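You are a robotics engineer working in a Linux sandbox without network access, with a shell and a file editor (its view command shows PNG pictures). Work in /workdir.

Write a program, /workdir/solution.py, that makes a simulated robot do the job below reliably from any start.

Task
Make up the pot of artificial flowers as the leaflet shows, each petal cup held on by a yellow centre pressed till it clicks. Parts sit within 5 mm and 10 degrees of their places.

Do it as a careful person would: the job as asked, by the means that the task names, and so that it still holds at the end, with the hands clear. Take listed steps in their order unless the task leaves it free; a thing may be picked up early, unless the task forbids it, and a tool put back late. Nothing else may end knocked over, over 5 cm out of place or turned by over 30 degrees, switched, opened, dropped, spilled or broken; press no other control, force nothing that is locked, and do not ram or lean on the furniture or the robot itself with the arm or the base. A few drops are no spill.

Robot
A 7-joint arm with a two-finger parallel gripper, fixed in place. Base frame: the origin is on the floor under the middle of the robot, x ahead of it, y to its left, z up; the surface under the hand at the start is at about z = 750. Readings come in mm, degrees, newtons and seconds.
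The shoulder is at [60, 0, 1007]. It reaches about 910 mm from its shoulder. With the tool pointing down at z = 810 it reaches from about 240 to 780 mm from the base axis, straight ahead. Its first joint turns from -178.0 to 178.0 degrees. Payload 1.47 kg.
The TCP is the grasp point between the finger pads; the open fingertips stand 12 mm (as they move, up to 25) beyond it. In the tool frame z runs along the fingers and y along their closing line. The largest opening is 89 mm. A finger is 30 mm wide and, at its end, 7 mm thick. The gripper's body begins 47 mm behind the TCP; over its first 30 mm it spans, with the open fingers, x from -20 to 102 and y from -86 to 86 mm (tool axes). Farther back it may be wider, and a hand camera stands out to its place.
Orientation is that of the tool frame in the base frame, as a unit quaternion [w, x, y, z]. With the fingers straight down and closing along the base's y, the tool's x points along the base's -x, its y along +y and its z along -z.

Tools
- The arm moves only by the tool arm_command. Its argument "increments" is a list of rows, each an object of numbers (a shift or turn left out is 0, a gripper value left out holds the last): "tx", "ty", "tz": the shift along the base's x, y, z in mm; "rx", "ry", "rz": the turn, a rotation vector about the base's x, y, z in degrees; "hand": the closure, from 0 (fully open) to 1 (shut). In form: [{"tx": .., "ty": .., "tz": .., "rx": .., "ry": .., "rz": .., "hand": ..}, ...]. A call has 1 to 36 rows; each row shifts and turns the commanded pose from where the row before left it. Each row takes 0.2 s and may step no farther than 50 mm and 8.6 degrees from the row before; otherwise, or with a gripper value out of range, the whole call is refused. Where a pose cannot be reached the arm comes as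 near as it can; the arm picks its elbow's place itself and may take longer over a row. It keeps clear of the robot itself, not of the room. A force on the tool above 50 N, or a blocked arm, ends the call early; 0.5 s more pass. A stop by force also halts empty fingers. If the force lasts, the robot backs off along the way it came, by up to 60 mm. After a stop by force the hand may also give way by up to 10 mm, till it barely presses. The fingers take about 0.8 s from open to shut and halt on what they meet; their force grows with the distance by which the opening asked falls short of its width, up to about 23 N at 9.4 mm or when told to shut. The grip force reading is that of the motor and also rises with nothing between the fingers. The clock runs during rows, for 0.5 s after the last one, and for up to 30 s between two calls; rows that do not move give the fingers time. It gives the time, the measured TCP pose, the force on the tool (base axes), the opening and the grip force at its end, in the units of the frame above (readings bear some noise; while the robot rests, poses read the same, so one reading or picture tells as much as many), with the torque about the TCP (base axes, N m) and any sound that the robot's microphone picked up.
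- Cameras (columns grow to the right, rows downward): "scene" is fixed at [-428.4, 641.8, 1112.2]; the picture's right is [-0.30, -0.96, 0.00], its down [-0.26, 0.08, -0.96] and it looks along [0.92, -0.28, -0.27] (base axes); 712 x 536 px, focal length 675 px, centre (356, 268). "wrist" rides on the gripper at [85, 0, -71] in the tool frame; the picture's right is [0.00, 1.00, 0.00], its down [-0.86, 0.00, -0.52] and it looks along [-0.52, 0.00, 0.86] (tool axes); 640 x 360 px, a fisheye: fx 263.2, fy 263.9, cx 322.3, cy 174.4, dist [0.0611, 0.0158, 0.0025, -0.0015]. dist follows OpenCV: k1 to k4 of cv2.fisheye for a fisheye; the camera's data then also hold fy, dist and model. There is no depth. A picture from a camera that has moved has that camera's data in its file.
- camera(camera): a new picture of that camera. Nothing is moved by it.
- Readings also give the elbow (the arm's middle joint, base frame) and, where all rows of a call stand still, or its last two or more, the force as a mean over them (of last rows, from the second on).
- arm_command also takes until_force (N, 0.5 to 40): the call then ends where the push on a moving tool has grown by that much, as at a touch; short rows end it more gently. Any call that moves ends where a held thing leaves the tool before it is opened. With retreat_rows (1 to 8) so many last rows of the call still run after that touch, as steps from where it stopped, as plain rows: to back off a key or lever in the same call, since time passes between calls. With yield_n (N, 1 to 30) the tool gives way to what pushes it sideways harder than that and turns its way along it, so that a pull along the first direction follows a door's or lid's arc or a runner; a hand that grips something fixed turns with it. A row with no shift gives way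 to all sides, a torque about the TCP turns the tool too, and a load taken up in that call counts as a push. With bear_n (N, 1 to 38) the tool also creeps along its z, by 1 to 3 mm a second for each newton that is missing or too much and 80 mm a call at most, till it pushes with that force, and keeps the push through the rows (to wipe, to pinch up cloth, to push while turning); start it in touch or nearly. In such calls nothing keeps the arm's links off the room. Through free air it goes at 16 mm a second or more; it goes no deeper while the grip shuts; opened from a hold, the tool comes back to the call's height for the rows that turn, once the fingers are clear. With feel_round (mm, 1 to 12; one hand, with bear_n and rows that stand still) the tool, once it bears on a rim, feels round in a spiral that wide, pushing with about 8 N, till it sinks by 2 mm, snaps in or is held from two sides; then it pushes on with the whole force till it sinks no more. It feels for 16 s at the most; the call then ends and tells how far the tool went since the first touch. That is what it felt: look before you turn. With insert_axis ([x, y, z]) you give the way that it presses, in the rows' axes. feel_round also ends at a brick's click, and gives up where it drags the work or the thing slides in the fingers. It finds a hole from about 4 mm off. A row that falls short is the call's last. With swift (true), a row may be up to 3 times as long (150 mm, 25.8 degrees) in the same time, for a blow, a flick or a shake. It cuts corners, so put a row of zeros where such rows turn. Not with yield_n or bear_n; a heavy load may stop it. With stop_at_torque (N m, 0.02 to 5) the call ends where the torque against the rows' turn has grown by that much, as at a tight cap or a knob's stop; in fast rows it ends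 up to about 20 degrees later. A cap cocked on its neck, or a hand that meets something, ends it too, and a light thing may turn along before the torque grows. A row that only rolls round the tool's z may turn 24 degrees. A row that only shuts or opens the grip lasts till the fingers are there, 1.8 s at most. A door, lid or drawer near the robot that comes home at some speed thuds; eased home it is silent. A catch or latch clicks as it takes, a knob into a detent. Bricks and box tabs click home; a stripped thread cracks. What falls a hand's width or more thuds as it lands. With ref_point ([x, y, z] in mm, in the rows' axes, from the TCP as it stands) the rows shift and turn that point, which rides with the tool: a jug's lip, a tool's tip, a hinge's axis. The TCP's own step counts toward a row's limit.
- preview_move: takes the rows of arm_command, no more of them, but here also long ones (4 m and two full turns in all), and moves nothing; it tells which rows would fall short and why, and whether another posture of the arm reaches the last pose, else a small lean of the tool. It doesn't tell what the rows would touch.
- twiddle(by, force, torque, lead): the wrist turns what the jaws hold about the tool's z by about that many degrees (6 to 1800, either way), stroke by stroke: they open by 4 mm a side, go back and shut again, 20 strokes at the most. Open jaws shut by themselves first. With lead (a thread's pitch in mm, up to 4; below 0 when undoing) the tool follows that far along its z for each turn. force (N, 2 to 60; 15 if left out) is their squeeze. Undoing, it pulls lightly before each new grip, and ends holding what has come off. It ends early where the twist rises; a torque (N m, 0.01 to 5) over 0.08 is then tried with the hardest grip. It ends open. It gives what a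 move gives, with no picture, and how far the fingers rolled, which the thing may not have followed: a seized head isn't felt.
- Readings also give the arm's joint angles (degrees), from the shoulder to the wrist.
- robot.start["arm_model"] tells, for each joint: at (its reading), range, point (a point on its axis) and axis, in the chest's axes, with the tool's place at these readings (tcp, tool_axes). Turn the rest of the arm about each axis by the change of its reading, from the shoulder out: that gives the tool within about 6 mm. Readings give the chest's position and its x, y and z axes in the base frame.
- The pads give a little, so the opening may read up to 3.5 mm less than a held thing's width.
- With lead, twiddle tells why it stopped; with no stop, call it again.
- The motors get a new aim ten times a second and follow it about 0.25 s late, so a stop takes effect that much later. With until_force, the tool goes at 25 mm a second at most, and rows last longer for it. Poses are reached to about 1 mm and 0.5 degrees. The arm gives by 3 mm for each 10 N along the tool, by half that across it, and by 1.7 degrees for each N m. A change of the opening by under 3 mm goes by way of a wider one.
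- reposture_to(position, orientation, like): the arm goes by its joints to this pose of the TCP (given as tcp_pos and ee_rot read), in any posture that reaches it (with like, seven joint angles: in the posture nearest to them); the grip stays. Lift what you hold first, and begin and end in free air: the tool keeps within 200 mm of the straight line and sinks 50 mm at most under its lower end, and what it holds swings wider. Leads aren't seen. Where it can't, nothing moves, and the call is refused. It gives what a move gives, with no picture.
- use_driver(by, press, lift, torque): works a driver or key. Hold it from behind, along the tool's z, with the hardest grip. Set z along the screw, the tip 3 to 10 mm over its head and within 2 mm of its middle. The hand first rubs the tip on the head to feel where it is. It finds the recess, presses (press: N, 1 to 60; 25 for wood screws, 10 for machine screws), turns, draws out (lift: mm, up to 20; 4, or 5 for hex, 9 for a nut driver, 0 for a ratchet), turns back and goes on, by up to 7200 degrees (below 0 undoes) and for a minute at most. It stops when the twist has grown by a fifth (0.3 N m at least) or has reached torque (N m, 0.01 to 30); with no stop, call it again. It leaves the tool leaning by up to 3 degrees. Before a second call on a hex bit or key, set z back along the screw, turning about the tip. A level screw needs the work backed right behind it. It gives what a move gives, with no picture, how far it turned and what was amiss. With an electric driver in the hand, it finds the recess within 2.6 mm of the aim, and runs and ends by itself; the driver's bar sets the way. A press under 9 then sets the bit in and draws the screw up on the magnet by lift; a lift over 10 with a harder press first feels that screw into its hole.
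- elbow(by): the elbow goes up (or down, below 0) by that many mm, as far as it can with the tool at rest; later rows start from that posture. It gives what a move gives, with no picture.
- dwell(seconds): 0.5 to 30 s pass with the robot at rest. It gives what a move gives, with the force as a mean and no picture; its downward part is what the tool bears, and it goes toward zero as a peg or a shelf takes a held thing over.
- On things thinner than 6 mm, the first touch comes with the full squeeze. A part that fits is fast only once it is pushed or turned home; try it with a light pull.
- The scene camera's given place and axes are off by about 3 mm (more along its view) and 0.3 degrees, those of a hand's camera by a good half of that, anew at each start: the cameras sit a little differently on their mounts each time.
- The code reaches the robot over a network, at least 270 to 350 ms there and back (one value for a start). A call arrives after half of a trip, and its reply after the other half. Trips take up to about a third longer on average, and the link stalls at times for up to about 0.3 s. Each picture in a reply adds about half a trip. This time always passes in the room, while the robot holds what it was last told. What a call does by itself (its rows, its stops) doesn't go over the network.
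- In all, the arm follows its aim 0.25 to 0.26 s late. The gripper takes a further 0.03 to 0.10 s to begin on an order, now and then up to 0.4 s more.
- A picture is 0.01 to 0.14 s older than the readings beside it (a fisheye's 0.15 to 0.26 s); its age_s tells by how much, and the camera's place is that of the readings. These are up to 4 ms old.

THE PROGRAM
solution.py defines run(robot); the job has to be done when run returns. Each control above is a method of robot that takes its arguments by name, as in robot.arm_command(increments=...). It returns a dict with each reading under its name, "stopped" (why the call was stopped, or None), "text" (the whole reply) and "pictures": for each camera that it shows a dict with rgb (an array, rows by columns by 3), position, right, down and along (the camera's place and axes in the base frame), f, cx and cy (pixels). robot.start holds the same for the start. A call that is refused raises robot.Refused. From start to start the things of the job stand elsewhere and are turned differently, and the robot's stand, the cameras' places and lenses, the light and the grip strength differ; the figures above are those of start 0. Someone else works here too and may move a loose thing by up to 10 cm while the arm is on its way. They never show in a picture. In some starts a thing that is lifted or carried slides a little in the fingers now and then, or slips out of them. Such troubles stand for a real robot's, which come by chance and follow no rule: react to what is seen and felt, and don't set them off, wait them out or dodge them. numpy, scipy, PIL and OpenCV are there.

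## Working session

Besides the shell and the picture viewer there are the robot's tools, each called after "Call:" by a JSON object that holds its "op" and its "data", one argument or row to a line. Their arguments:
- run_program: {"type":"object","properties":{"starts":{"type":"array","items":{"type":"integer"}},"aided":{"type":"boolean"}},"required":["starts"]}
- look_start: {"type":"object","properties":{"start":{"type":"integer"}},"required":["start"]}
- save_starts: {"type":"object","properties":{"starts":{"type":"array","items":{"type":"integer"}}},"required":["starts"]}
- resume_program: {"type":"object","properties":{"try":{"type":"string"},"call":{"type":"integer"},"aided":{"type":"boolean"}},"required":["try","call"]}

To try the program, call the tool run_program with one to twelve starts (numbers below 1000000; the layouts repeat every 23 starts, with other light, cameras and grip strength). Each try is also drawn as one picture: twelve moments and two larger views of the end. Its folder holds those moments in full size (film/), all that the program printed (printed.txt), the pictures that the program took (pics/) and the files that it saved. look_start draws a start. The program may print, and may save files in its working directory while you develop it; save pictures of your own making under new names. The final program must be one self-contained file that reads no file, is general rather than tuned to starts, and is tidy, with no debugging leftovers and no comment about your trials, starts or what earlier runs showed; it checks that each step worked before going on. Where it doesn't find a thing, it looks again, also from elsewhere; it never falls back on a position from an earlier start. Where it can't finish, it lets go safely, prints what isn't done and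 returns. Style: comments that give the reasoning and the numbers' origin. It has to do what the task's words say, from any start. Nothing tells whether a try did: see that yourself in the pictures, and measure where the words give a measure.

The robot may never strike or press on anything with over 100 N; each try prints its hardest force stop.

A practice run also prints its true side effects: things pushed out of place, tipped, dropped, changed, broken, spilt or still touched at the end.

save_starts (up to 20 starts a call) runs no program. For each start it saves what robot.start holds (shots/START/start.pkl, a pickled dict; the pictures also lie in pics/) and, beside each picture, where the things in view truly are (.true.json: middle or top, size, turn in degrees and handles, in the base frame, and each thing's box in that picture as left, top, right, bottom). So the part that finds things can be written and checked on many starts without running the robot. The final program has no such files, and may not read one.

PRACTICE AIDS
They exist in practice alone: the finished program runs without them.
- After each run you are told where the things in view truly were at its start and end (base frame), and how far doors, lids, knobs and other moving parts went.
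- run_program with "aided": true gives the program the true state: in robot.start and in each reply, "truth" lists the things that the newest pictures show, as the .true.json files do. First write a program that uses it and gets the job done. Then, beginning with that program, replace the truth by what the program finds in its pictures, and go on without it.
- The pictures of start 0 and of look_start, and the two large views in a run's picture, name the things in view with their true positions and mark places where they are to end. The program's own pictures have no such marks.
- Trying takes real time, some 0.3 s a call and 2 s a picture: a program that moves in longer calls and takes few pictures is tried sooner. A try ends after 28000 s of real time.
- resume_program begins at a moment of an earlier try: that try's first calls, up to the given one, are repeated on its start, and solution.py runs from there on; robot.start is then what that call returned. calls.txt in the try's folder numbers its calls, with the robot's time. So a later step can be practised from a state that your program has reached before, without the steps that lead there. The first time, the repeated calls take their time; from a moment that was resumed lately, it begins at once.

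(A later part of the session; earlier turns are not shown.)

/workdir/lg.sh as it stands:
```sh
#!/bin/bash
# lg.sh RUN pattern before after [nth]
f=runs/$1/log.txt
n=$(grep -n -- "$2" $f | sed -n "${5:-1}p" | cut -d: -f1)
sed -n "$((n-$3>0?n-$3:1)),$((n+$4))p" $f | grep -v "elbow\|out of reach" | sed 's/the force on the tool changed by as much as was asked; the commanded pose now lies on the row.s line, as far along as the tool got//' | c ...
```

View /workdir/v/a.png

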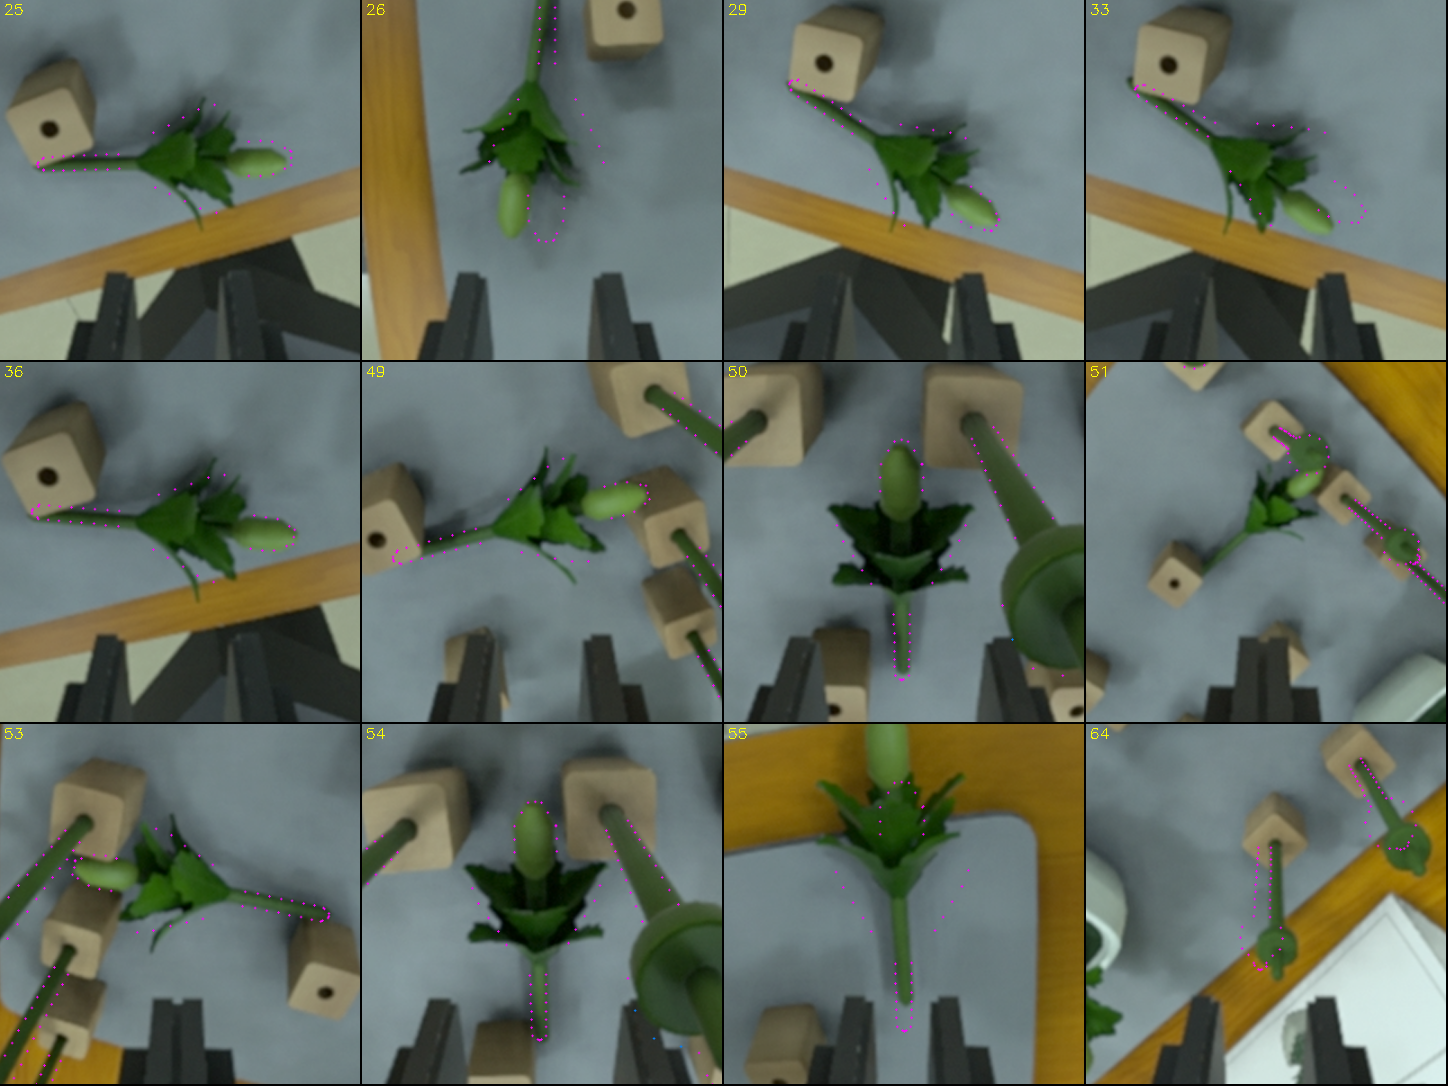

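```bash
cd /workdir && grep -E "^c(20[6-9]|21[0-6]) " runs/023_start9/log.txt | cut -c1-260; grep -h audit runs/023_start7/log.txt | sed 's/[()]//g' | cut -c1-260; W=150 ./lg.sh 023_start6 "slipped" 6 1; grep -h ">>" runs/023_start*/log.txt | sed -E 's/^c[0-9]+ p[0-9]+ +>> //; s/[0-9]+/N/g' | cut -c1-130 | sort | uniq -c | sort -rn | head -12
```

```text
c206 p56 refit <sprig [109.3 404.9 772.5] t88.0 b-139 s0.90> moved [-3.5 -3.1 6.1] scores (0.95 0.85)
c206 p56 fetch <sprig [109.3 404.9 772.5] t88.0 b-139 s0.90> cost 1.61 0.30 (1.20)
c208 p56    >> (out of reach, approached as far as the arm can: row 26 (row 26: the arm would meet the robot's body; short by 3.0 mm and 3.0 degrees))
c208 p56 travel: reposture True [38.9 343.1 814.6] [46.5 346.0 868.7] (127.20 -19.60 -16.30 160.10 -68.30 49.40 117.60)
c209 p56    >> (out of reach, approached as far as the arm can: row 2 (row 2: the arm would meet the robot's body; short by 20.0 mm and 0.0 degrees))
c212 p56    >> (out of reach, approached as far as the arm can: row 16 (row 16: the arm would meet the robot's body; short by 9.0 mm and 1.0 degrees))
c213 p56    >> (out of reach, approached as far as the arm can: row 1 (row 1: the arm would meet the robot's body; short by 6.0 mm and 1.0 degrees))
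c213 p56 travel: reposture True [38.9 343.1 814.6] [41.0 352.0 822.4] (81.30 -8.90 28.30 159.40 -74.80 37.10 133.60)
c214 p56    >> (out of reach, approached as far as the arm can: row 2 (row 2: the arm would meet the robot's body; short by 35.0 mm and 0.0 degrees))
c216 p56 PRINT leaf sprig: there is no clear way there
c216 p56 == leaf sprig (1 -1)
c491 p129 audit block 0.16 sprig 0.75 sprig 0.39 sprig 0.24 sprig -0.01  stem -0.02 spike 0.29  stem 0.10  stem 0.23  stem 0.40 l cup 0.26 l cup 0.19 l cup -0.03 l cup 0.16 entre 0.71 entre 0.43 entre 0.32 entre 0.20
c494 p130 audit block 0.06 sprig 0.00 sprig 0.25 sprig 0.73 sprig 0.13  stem 0.08 spike 0.44  stem 0.24  stem 0.21  stem 0.11 l cup 0.08 l cup 0.24 l cup 0.14 l cup 0.16 entre 0.52 entre 0.30 entre 0.51 entre 0.03
c496 p131 audit block 0.18 sprig 0.29 sprig 0.64 sprig 0.27 sprig 0.01  stem 0.26 spike 0.28  stem 0.38  stem 0.15  stem 0.12 l cup 0.28 l cup 0.22 l cup 0.18 l cup -0.02 entre 0.54 entre 0.29 entre 0.20 entre 0.27
c498 p132 audit block 0.01 sprig 0.27 sprig 0.30 sprig 0.40 sprig 0.63  stem 0.15 spike 0.37  stem -0.03  stem 0.02  stem 0.45 l cup 0.18 l cup 0.23 l cup 0.06 l cup 0.08 entre 0.68 entre 0.40 entre 0.07 entre 0.61
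c627 p188 refit <centre [485.1 121.1 770.5] t0.0 b0 s0.97> moved [0.0 -0.4 0.0] scores (0.96 0.99)
c627 p188 fetch <centre [485.1 121.1 770.5] t0.0 b0 s0.97> cost 0.67 0.64 (10.38 0.11 10.38)
c630 p189 refit <centre [485.1 121.2 770.5] t0.0 b0 s0.97> moved [-0.0 0.1 0.0] scores (0.96 0.98 0.98)
c636 p189 grasp (20 0 0 3 14) width 12.20 force [0.8 -0.4 -0.4] err [-0.2 -0.4 -0.2]
c638 p190 held <centre [485.1 121.3 796.2] t0.6 b12 s0.77> foot [0.3 -0.6 0.4] turn 0.73 (0.77 0.73) shows 0.77
c639 p190    >> (heard: thud stopped in row 16: the held thing left the tool; the commanded pose is now the measured one)
c639 p190 PRINT flower centre: it slipped out of the fingers
c639 p190 == flower centre (-1 0)
     90 (out of reach, approached as far as the arm can: row N)
     26 (heard: snap stopped in row N: the force on the tool changed by as much as was asked; the commanded pose now lies on the row's lin
     11 (out of reach, approached as far as the arm can: row N (row N: the arm would meet the robot's body; short by N.N mm and N.N degree
      4 (heard: thud)
      2 (stopped in row N: the held thing left the tool; the commanded pose is now the measured one)
      2 (out of reach, approached as far as the arm can: row N (row N: the arm is stretched; short by N.N mm and N.N degrees))
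      2 (heard: thud, thud)
      1 (heard: thud stopped in row N: the held thing left the tool; the commanded pose is now the measured one)
      1 (heard: pop)
```

```bash
cd /workdir && wc -l src/*.py && cat src/a_geom.py src/b_picture.py src/c_parts.py
```

```text
  131 src/a_geom.py
  123 src/b_picture.py
  324 src/c_parts.py
   94 src/d_fit.py
  194 src/e_find.py
  218 src/f_arm.py
  476 src/g_worker.py
  364 src/h_job.py
 1924 total
"""Makes up the pot of artificial flowers in the order of the leaflet.

The leaflet's steps: the stem block into the pot, four leaf sprigs into the corner holes, four flower stems into the
edge holes, a petal cup on each stem, a yellow centre on each cup, and the bud spike into the middle hole.

Every part goes the same way: find it from above, fit its outline in close pictures, choose a grasp that is clear both
where it lies and where it goes, measure it again in the fingers, push it home by feel, let go and look at the result.
Lengths are in mm, angles in degrees, forces in N.
"""
import cv2
import numpy as np
from scipy import ndimage
from scipy.optimize import least_squares
from scipy.spatial import cKDTree
from scipy.spatial.transform import Rotation

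cv2.setNumThreads(1)
log = lambda *a: None  #dev

# ---------------------------------------------------------------------------------------------------------- geometry

UP = np.array([0.0, 0.0, 1.0])
EAST = np.array([1.0, 0.0, 0.0])


def unit(v):
    v = np.asarray(v, float)
    return v / (np.linalg.norm(v, axis=-1, keepdims=True) + 1e-12)


def length(v):
    return np.linalg.norm(v, axis=-1)


def sin(deg):
    return np.sin(np.radians(deg))


def cos(deg):
    return np.cos(np.radians(deg))


def wrap(deg, period=360.0):
    return (deg + period / 2) % period - period / 2


def heading(deg):
    """The level unit vector(s) at that angle from the base's x."""
    deg = np.asarray(deg, float)
    return np.stack([cos(deg), sin(deg), 0 * deg], -1)


def bearing(v):
    return np.degrees(np.arctan2(v[..., 1], v[..., 0]))


def angle(a, b):
    return np.degrees(np.arccos(np.clip(np.sum(unit(a) * unit(b), -1), -1, 1)))


def leaning(tilt, toward):
    """The unit vector that leans from upright by `tilt` toward the bearing `toward`."""
    tilt = np.asarray(tilt, float)[..., None]
    return UP * cos(tilt) + heading(toward) * sin(tilt)


def turn(vector):
    """Rotation matrix of a rotation vector."""
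    return Rotation.from_rotvec(np.radians(vector)).as_matrix()


def turn_vector(matrix):
    return np.degrees(Rotation.from_matrix(matrix).as_rotvec())


def swing(a, b):
    """The smallest rotation that takes direction a to direction b."""
    return turn(unit(np.cross(a, b)) * angle(a, b))


def frame(z, x=None):
    """Axes (as columns) with that z, and x as near to the given one as may be."""
    z = unit(z)
    if x is None:
        x = np.where(np.abs(z[..., :1]) < 0.9, EAST, UP)
    x = unit(x - z * np.sum(x * z, -1, keepdims=True))
    z = np.broadcast_to(z, x.shape)
    return np.stack([x, np.cross(z, x), z], -1)


class Pose:
    """A place and axes. A round part's pose has its origin at the foot and z along it; `a * b` chains poses."""

    def __init__(self, p, R=None):
        self.p = np.array(p, float)
        self.R = np.eye(3) if R is None else np.array(R, float)

    def __mul__(self, other):
        return Pose(self.p + self.R @ other.p, self.R @ other.R)

    def inverse(self):
        return Pose(-self.R.T @ self.p, self.R.T)

    def to_world(self, points):
        return np.asarray(points, float) @ self.R.T + self.p

    def to_local(self, points):
        return (np.asarray(points, float) - self.p) @ self.R

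    def moved(self, shift):
        return Pose(self.p + shift, self.R)

    def along(self, s):
        return self.p + self.z * s

    @property
    def z(self):
        return self.R[:, 2]

    @property
    def yaw(self):
        return bearing(self.R[:, 0])


def flat_pose(p, yaw):
    return Pose(p, turn(UP * yaw))


def ramp(value, zero, one):
    """0 at `zero`, 1 at `one`, straight between and level beyond."""
    return np.clip((value - zero) / (one - zero), 0, 1)


# ---------------------------------------------------------------------------------------------------------- the hand

FULL_OPENING = 88.9
CAMERA_AT = np.array([85.0, 0.0, -71.0])        # in the tool frame, from the robot's description
WRIST_LENGTH = 250.0                            # about how far the wrist's joints lie behind the TCP
CAMERA_PITCH = 31.1                             # its view leans this far from the tool's z, toward the fingers


def tip_reach(opening):
    """How far the fingertips stand beyond the TCP: they swing on 55 mm links, from 12 (open) to 25 (shut)."""
    return np.sqrt(55.0 ** 2 - (opening / 2 - 9.0) ** 2) - 30.0


def hand_boxes(opening):
    """The half of the hand at y >= 0, as boxes [low corner, high corner] in the tool frame. Pad, finger, knuckle and
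    links are as the hand's camera shows them; body, camera and wrist as the scene camera does."""
    y, z = opening / 2, tip_reach(opening)
    return np.array([
        [[-16, y, z - 48], [16, y + 7, z]],
        [[-9, y + 7, z - 48], [9, y + 14, z - 11]],
        [[-13, y + 5, z - 55], [13, y + 20, z - 41]],
        [[-10, y, z - 70], [10, y + 34, z - 52]],
        [[-10, 0, z - 90], [10, y + 48, z - 63]],
        [[-27, 0, -77], [27, 53, -47]],
        [[-38, 0, -150], [38, 53, -70]],
        [[-58, 0, -125], [-33, 30, -84]],
        [[72, 0, -108], [114, 18, -62]],
        [[36, 0, -138], [100, 12, -95]],
        [[-50, 0, -330], [50, 50, -150]]], float)


def box_corners(boxes):
    """The corners of each box and of its mirror image across the closing plane: (2 x boxes, 8, 3)."""
    high = np.array(list(np.ndindex(2, 2, 2)), bool)
    corners = np.where(high, boxes[:, None, 1], boxes[:, None, 0])
    return np.concatenate([corners, corners * [1, -1, 1]])


# ---------------------------------------------------------------------------------------------------------- pictures

GREEN, OLIVE, LIME, YELLOW, TAN, PALE, DARK, BARE = range(8)


def band(value, low, high, soft):
    return ramp(value, low - soft, low + soft) * ramp(value, high + soft, high - soft)


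class Picture:
    """A picture of the hand's fisheye camera, as soft maps (0 to 255) of the colours that tell the things apart."""

    def __init__(self, data, tool, opening, white, mount):
        self.rgb = data["rgb"]
        self.tool = tool
        self.camera = tool * mount
        self.focal = np.array([data["f"], data["fy"]], np.float32)
        self.middle = np.array([data["cx"], data["cy"]], np.float32)
        self.dist = [float(k) for k in data["dist"]]
        self.size = np.array(self.rgb.shape[1::-1], np.float32)
        self.shown = self.clear_of_hand(opening)
        self.classify(white)

    def classify(self, white):
        """With the grey mat as white, ln(red/green) and ln(blue/green) are about the same in any light: stalks
        (-0.3, -0.75), the block (-0.55, -0.7), buds and cup discs (-0.15, -0.8), the spike's head (0, -0.9), centres
        (0.2, -1.3), holders (0.25, -0.4), petals (0, -0.15), the table (0.5, below -0.65). OLIVE is the green of the
        stalks without that of the block: it goes by the ratio of the two, which blur leaves alone."""
        logs = np.log(cv2.GaussianBlur(self.rgb.astype(np.float32), (0, 0), 0.6) / np.float32(white) + 3)
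        red, blue = logs[..., 0] - logs[..., 1], logs[..., 2] - logs[..., 1]
        green = ramp(red, -0.02, -0.24) * ramp(blue, -0.05, -0.3)
        maps = [green,
                green * ramp(blue / np.minimum(red, -0.02), 1.45, 2.05),
                band(red, -0.27, 0.09, 0.05) * ramp(blue, -0.25, -0.65),
                band(red, 0.09, 0.34, 0.07) * ramp(blue, -0.35, -1.0),
                band(red, 0.13, 0.38, 0.06) * band(blue, -0.65, -0.18, 0.1),
                band(red, -0.1, 0.1, 0.04) * band(blue, -0.5, -0.055, 0.035),
                1 - logs[..., 1] / 6,
                ramp(blue, -0.7, -0.3)]
        self.maps = (np.concatenate(maps) * 255).astype(np.uint8)
        # Brightness and the two ratios, scaled so that a plain edge (0.5, 0.2 and 0.3) is a step of 20 in each.
        tones = np.dstack([logs[..., 1] * 40, red * 100 + 128, blue * 67 + 200])
        self.tones = np.clip(tones, 0, 255).astype(np.uint8)

    def clear_of_hand(self, opening):
        """Which pixels show the room: not the fingers, the gripper's body (the last 25 rows) or the lens's rim."""
        rows, columns = self.rgb.shape[:2]
        shown = np.zeros((rows, columns), np.uint8)
        cv2.circle(shown, (int(self.middle[0]), int(self.middle[1])), int(1.17 * self.focal[0]), 1, -1)
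        shown[-25:] = 0
        for corners in box_corners(hand_boxes(opening)[:5]):
            outline = cv2.convexHull(self.project(self.tool.to_world(corners)))
            cv2.fillConvexPoly(shown, np.round(outline).astype(np.int32), 0)
        return cv2.erode(shown, np.ones((3, 3), np.uint8), borderValue=0).astype(bool)

    def pixels(self, local):
        """Where points, given in the camera's frame, fall in the picture (OpenCV's fisheye model)."""
        local = local.astype(np.float32)
        radius = np.hypot(local[..., 0], local[..., 1]) + 1e-6
        off = np.arctan2(radius, local[..., 2])
        square = np.minimum(off * off, 2.0)
        k1, k2, k3, k4 = self.dist
        scale = off * (1 + square * (k1 + square * (k2 + square * (k3 + square * k4)))) / radius
        return local[..., :2] * scale[..., None] * self.focal + self.middle

    def project(self, points):
        return self.pixels(self.camera.to_local(points))

    def shows(self, points):
        at = np.clip(self.project(points) + 0.5, 0, self.size - 1).astype(int)
        return self.shown[at[..., 1], at[..., 0]]

    def read(self, colour, pixels):
        """The maps' values (0 to 1) at a table of pixels; `colour` is one map's number, or one for each column."""
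        at = np.clip(pixels, 0, self.size - 1)
        at[..., 1] += colour * self.size[1]
        return cv2.remap(self.maps, at, None, cv2.INTER_LINEAR) * np.float32(1 / 255)

    def contrast(self, pixels, others):
        """How unlike two tables of pixels look, whatever their colours: 0.5 for a plain edge, 1 at the most."""
        a, b = (cv2.remap(self.tones, at, None, cv2.INTER_LINEAR).astype(np.float32) for at in (pixels, others))
        step = length(a - b)
        return step / (step + 20)


# ---------------------------------------------------------------------------------------------------------- the things

TABLE_Z = 750.0
MAT_Z = 758.0


class Edges:
    """An outline as pairs of points, one just inside and one just outside. A pair scores 1 where its colour is at the
    inner point alone; the logarithmic DARK map scores that for a step of about 1 to 2 in brightness."""

    def __init__(self, inner, outer, colour, weight):
        self.inner, self.outer = inner, outer
        self.colour = np.broadcast_to(colour, len(inner))
        self.weight = np.broadcast_to(weight, len(inner))

    @staticmethod
    def across(points, normals, slack, colour, weight=1.0):
        return Edges(points - normals * slack, points + normals * slack, colour, weight)

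    @staticmethod
    def joined(parts):
        return Edges(*(np.concatenate([getattr(part, name) for part in parts])
                       for name in ("inner", "outer", "colour", "weight")))

    def only(self, keep):
        return Edges(self.inner[keep], self.outer[keep], self.colour[keep], self.weight[keep])


def ring_edges(middle, radius, slack, colour, weight=1.0, count=12):
    out = heading(np.arange(count) * 360 / count)
    return Edges(middle + out * max(radius - slack, 0), middle + out * (radius + slack), colour, weight)


def square_sides(half, span, count):
    """Points along the four sides of a square, within `span` of each side's middle, and their outward normals."""
    out = np.repeat(heading([0, 90, 180, 270]), count, 0)
    along = np.tile(np.linspace(-span, span, count), 4)[:, None]
    return out * half + np.cross(UP, out) * along, out


def box_balls(half, height, step=6.0):
    """Small balls (x, y, z, radius) over the sides and top of a square box."""
    across = np.linspace(1 - half, half - 1, int(2 * half / step) + 2)
    grid = np.stack(np.meshgrid(across, across, np.linspace(1, height - 1, int(height / step) + 2)), -1).reshape(-1, 3)
    skin = grid[(np.abs(grid[:, :2]).max(1) > half - 1.1) | (grid[:, 2] > height - 1.1)]
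    return np.c_[skin, np.ones(len(skin))]


def shell_balls(profile, ball, step=5.0):
    """Balls of one size that line a solid of revolution, given as (height, radius) pairs."""
    heights, radii = np.array(profile, float).T
    balls = []
    for s in np.linspace(heights[0] + ball / 2, heights[-1] - ball / 2, int(np.ptp(heights) / step) + 2):
        radius = np.interp(s, heights, radii)
        count = int(2 * np.pi * (radius - ball) / step) + 1 if radius > ball else 1
        points = heading(np.arange(count) * 360 / count) * max(radius - ball, 0) + UP * s
        balls.append(np.c_[points, np.full(count, min(ball, radius))])
    return np.concatenate(balls)


class Kind:
    """What a kind of thing looks like (`edges`) and the room it takes (`balls`). All sizes were measured in close
    pictures of the hand's camera. `middle` is the height of the point that a fit turns it about."""
    round = False
    symmetry = 90.0

    def __init__(self, name, height, middle, balls):
        self.name, self.height, self.middle, self.balls = name, height, middle, balls


class Rod(Kind):
    """A round part made of convex pieces: (colour, weight, profile as (height, radius) pairs)."""
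    round = True

    def __init__(self, name, middle, pieces):
        self.pieces = [(colour, weight, np.array(profile, float)) for colour, weight, profile in pieces]
        balls = np.concatenate([shell_balls(profile, 3.0, 4.0) for _, _, profile in self.pieces])
        super().__init__(name, self.pieces[-1][2][-1, 0], middle, balls)

    def radius(self, heights):
        return np.max([np.interp(heights, *profile.T, left=0, right=0) for _, _, profile in self.pieces], 0)

    def edges(self, eye, slack):
        """The silhouette from `eye`, which lies in the part's x-z plane."""
        parts = []
        for colour, weight, profile in self.pieces:
            low, high = profile[0, 0], profile[-1, 0]
            heights = np.linspace(low + 2, high - 2, int((high - low) / 6) + 2)
            radii = np.interp(heights, *profile.T)[:, None]
            for side in heading([90, 270]):
                axis = heights[:, None] * UP
                parts.append(Edges(axis + side * np.maximum(radii - slack, 0), axis + side * (radii + slack),
                                   colour, weight))
            # At the two ends, the outline is the piece's farthest point in each direction across the view.
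            view = unit(UP * (low + high) / 2 - eye)
            around = np.array([-60, -30, 0, 30, 60, 120, 150, 180, 210, 240.0])[:, None]
            normals = cos(around) * np.cross(view, heading(90)) + sin(around) * heading(90)
            level = normals * [1, 1, 0]
            far = profile[np.argmax(normals[:, 2:] * profile[:, 0] + length(level)[:, None] * profile[:, 1], 1)]
            parts.append(Edges.across(far[:, :1] * UP + unit(level) * far[:, 1:], normals, slack, colour, weight))
        edges = Edges.joined(parts)
        return edges.only(~self.covers(edges.outer, eye))

    def covers(self, points, eye):
        """Whether the part itself lies on the line of sight to each point."""
        heights = np.arange(0, self.height + 0.1, 1.0)
        sight = (points - eye)[:, None]
        hits = eye + sight * ((heights - eye[2]) / (sight[..., 2] + 1e-6))[..., None]
        return (length(hits[..., :2]) < self.radius(heights)).any(1)


class Foot(Kind):
    """The end of a shaft, alone or with the rest of its outline. Pairs across the shaft count for it above the foot
    and against it beyond, so that a fit cannot gain by leaving out a faint end."""
    round = True

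    def __init__(self, rod, alone=False):
        super().__init__(rod.name, rod.height, rod.middle, rod.balls)
        self.rod, self.alone = rod, alone

    def edges(self, eye, slack):
        slant = max(angle(eye, UP), 12.0)
        end = min(height - radius / np.tan(np.radians(slant)) for height, radius in SHAFT)
        steps = np.tile(np.arange(-5.5, 6), 2)
        axis = UP * (end + steps[:, None] * slack / sin(slant))
        foot = Edges(axis, axis + np.repeat(heading([90, 270]), 12, 0) * (4 + slack), OLIVE, 2 * np.sign(steps))
        return foot if self.alone else Edges.joined([foot, self.rod.edges(eye, slack)])


class Sprig(Rod):
    LEAVES = np.array([[46, 4], [58, 11], [72, 20], [86, 25.0]])

    def __init__(self):
        super().__init__("leaf sprig", 66.0, [(OLIVE, 1.0, [(0, 1.3), (3, 2.9), (46, 2.9)]),
                                              (LIME, 1.0, [(84, 4.5), (89, 6), (98, 6), (105, 2.5)])])
        self.core = self.balls
        self.balls = np.concatenate([self.core, shell_balls(self.LEAVES, 4.0, 7.0)])

    def edges(self, eye, slack):
        """The leaves have no steady outline: they count as green near the axis and nothing green well beyond it."""
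        heights = np.tile(np.arange(54, 80, 6.0), 2)[:, None]
        sides = np.repeat(heading([90, 270]), len(heights) // 2, 0) * np.interp(heights, *self.LEAVES.T)
        leaves = Edges(heights * UP + 0.35 * sides, heights * UP + sides + unit(sides) * 9, GREEN, 0.7)
        solid = super().edges(eye, slack)
        return Edges.joined([solid.only(np.abs(solid.outer[:, 2] - 66) > 22), leaves])


class Centre(Rod):
    def __init__(self):
        super().__init__("flower centre", 12.0, [(YELLOW, 1.0, [(0, 4.3), (2.5, 6.1), (22, 6.1), (25, 4.5)])])

    def edges(self, eye, slack):
        """From below its socket shows too, which tells the foot from the head."""
        outline = super().edges(eye, slack)
        socket = ring_edges(0 * UP, 2.2, min(slack, 1.5), DARK)
        return Edges.joined([outline, socket]) if unit(eye)[2] < -0.5 else outline


class Cup(Kind):
    round = True
    FLOOR, DISC, HOLE = 6.8, 8.5, 2.25          # height of the green disc inside the cup, its radius, its hole's
    WALL = np.array([[0, 9], [4, 17], [10, 22], [18, 24.5], [24, 24.0]])

    def __init__(self):
        super().__init__("petal cup", 24.0, self.FLOOR, shell_balls(self.WALL, 2.5))

    def edges(self, eye, slack):
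        floor = Edges.joined([ring_edges(UP * self.FLOOR, self.DISC, slack, LIME, count=24),
                              ring_edges(UP * self.FLOOR, self.HOLE, min(slack, 2), DARK)])
        # The near petals hide what is seen through the wall below their notches, at a height of 17 mm.
        sight = unit(eye - floor.outer)
        crossing = floor.outer + sight * (17 - self.FLOOR) / np.maximum(sight[:, 2:], 0.05)
        return Edges.joined([floor.only(length(crossing[:, :2]) < 22), self.outside(eye, slack)])

    def outside(self, eye, slack):
        """The silhouette of the wall, which its six petals make wavy by about 2 mm."""
        view = unit(UP * 12 - eye)
        around = np.arange(0, 360, 15.0)[:, None]
        normals = cos(around) * np.cross(view, heading(90)) + sin(around) * heading(90)
        level = normals * [1, 1, 0]
        wall = np.minimum(self.WALL, [21, 23.5])
        far = wall[np.argmax(normals[:, 2:] * wall[:, 0] + length(level)[:, None] * wall[:, 1], 1)]
        return Edges.across(far[:, :1] * UP + unit(level) * far[:, 1:], normals, slack + 1.5, PALE, 0.7)


class Flower(Kind):
    """A stem with a cup on it: the cup's floor and wall, the pin above the floor, and the shaft well below."""
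    round = True

    def __init__(self):
        super().__init__("flower", STEM.height, CUP_SEAT + Cup.FLOOR, STEM.balls)

    def edges(self, eye, slack):
        cup, stem = CUP.edges(eye - UP * CUP_SEAT, slack), STEM.edges(eye, slack)
        cup = cup.only(cup.colour != DARK)
        pin = stem.only(stem.inner[:, 2] > self.middle + 1)
        sight = unit(eye - stem.inner)
        beside_cup = length((stem.inner + sight * (self.height - stem.inner[:, 2:]) / sight[:, 2:])[:, :2]) > 30
        return Edges.joined([Edges(cup.inner + UP * CUP_SEAT, cup.outer + UP * CUP_SEAT, cup.colour, cup.weight),
                             Edges(pin.inner, pin.outer, DARK, pin.weight), stem.only(beside_cup)])


class Box(Kind):
    def __init__(self, name, half, height, colour):
        super().__init__(name, height, height, box_balls(half, height))
        self.half, self.colour = half, colour

    def edges(self, eye, slack):
        """A side's lower edge bounds the box where that side is seen, else its upper edge does."""
        points, out = square_sides(self.half, 0.75 * self.half, 6)
        hidden = (out @ eye < self.half)[:, None]
        return Edges.across(points + UP * self.height * hidden, out, slack, self.colour)


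class Block(Box):
    PITCH, BORE, DEPTH = 20.0, 3.95, 29.3
    CORNERS = [(1, 1), (-1, 1), (-1, -1), (1, -1)]
    SIDES = [(1, 0), (0, 1), (-1, 0), (0, -1)]
    MIDDLE = [(0, 0)]

    def __init__(self):
        super().__init__("stem block", 29.0, 34.0, GREEN)

    def hole(self, key):
        """A hole's mouth and axis in the block's frame. As in the leaflet, the corner holes lean outward by 30 degrees
        and the side holes by 15."""
        mouth = np.array([key[0] * self.PITCH, key[1] * self.PITCH, self.height])
        return Pose(mouth, frame(leaning(15.0 * (abs(key[0]) + abs(key[1])), bearing(mouth))))

    def edges(self, eye, slack):
        return Edges.joined([super().edges(eye, slack), Holes(self.CORNERS + self.SIDES + self.MIDDLE).edges(eye, slack)])


class Holes(Kind):
    """Some of the block's holes, which are all that shows well of it once it is in the green insert of the pot."""

    def __init__(self, keys):
        super().__init__("holes", BLOCK.height, BLOCK.height, BLOCK.balls)
        self.keys = keys

    def edges(self, eye, slack):
        parts = []
        for hole in map(BLOCK.hole, self.keys):
            rim = hole.to_world(heading(np.arange(0, 360, 36.0)) * Block.BORE)
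            rim -= hole.z * (rim[:, 2:] - self.height) / hole.z[2]
            parts.append(Edges.across(rim, unit(rim - hole.p), min(slack, 3.5), DARK))
        return Edges.joined(parts)


class Pot(Box):
    INSERT, INSERT_TOP, POCKET_FLOOR = 40.8, 61.5, 44.0

    def __init__(self):
        super().__init__("pot", 49.0, 66.0, PALE)
        rounded = length(np.maximum(np.abs(self.balls[:, :2]) - 33, 0)) < 18
        self.balls = self.balls[rounded & (np.abs(self.balls[:, :2]).max(1) > 30)]

    def edges(self, eye, slack):
        """The green insert in its white rim. From a slant the near rim, 3 mm farther out, hides the insert's edge."""
        points, out = square_sides(self.INSERT, 28, 10)
        behind_rim = (out @ eye - self.INSERT > 0.5 * (eye[2] - self.INSERT_TOP))[:, None]
        points = points + UP * self.INSERT_TOP + (out * 3 + UP * (self.height - self.INSERT_TOP)) * behind_rim
        return Edges.across(points, out, slack, GREEN)


class Sheet(Kind):
    """A rectangle that stands out from the wooden table; its x runs away from the robot."""

    def __init__(self, name, corners, sides):
        super().__init__(name, 0.0, 0.0, np.zeros((0, 4)))
        self.corners, self.sides = np.array(corners, float), sides

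    def edges(self, eye, slack):
        parts = []
        for side, count in self.sides:
            a, b = self.corners[side], self.corners[(side + 1) % 4]
            points = a + (b - a) * np.linspace(0.06, 0.94, count)[:, None]
            parts.append(Edges.across(points, unit((a + b) / 2 - self.corners.mean(0)), slack, BARE))
        return Edges.joined(parts)


SHAFT = [(0, 1.3), (3, 2.85)]
STEM = Rod("flower stem", 110.0, [(OLIVE, 1.0, SHAFT + [(100, 2.85)]),
                                  (OLIVE, 1.5, [(100.5, 3.2), (109, 7), (113, 7)]),
                                  (OLIVE, 1.5, [(113, 2), (124.5, 2), (126, 1.1)])])
SPIKE = Rod("bud spike", 147.0, [(OLIVE, 1.0, SHAFT + [(121, 2.85)]),
                                 (LIME, 1.0, [(121, 3), (127, 8), (162, 8), (172, 2.5)])])
CUP_SEAT, CENTRE_SEAT = 111.5, 117.0            # heights of their undersides on a stem
SPRIG, CUP, CENTRE, FLOWER, BLOCK, POT = Sprig(), Cup(), Centre(), Flower(), Block(), Pot()
HOLDER = Box("holder", 12.0, 33.0, TAN)
HOLDER_FLOOR = 4.0                              # a stem's foot stands this high in its holder
MAT_HALF = np.array([166.0, 321.0])
MAT = Sheet("mat", np.c_[MAT_HALF * [[-1, -1], [1, -1], [1, 1], [-1, 1]], np.zeros(4)],
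            [(0, 10), (1, 20), (2, 10), (3, 20)])
LEAFLET_HALF, LEAFLET_LEAN, LEAFLET_SLOPE = 212.0, 26.0, 300.0
LEAFLET = Sheet("leaflet", [[0, -LEAFLET_HALF, 0], leaning(LEAFLET_LEAN, 0) * 60 + [0, -LEAFLET_HALF, 0],
                            leaning(LEAFLET_LEAN, 0) * 60 + [0, LEAFLET_HALF, 0], [0, LEAFLET_HALF, 0]],
                [(0, 5), (2, 5), (3, 30)])


class Thing:
    """One thing of the job. `sunk` is the length from its foot that a holder or a hole hides; `home` its place in the
    finished pot, once it is there; `views` the pictures that show it where it is now."""

    def __init__(self, kind, pose, score=1.0, sunk=0.0):
        self.kind, self.pose, self.score, self.sunk = kind, pose, score, sunk
        self.home, self.views = None, []

    @property
    def middle(self):
        return self.pose.along(self.kind.middle)

    @property
    def tilt(self):
        return angle(self.pose.z, UP)

    def edges(self, eye, slack):
        edges = self.kind.edges(eye, slack)
        return edges.only(edges.inner[:, 2] > self.sunk + 2) if self.sunk else edges

    def balls(self):
        return np.c_[self.pose.to_world(self.kind.balls[:, :3]), self.kind.balls[:, 3]]
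```

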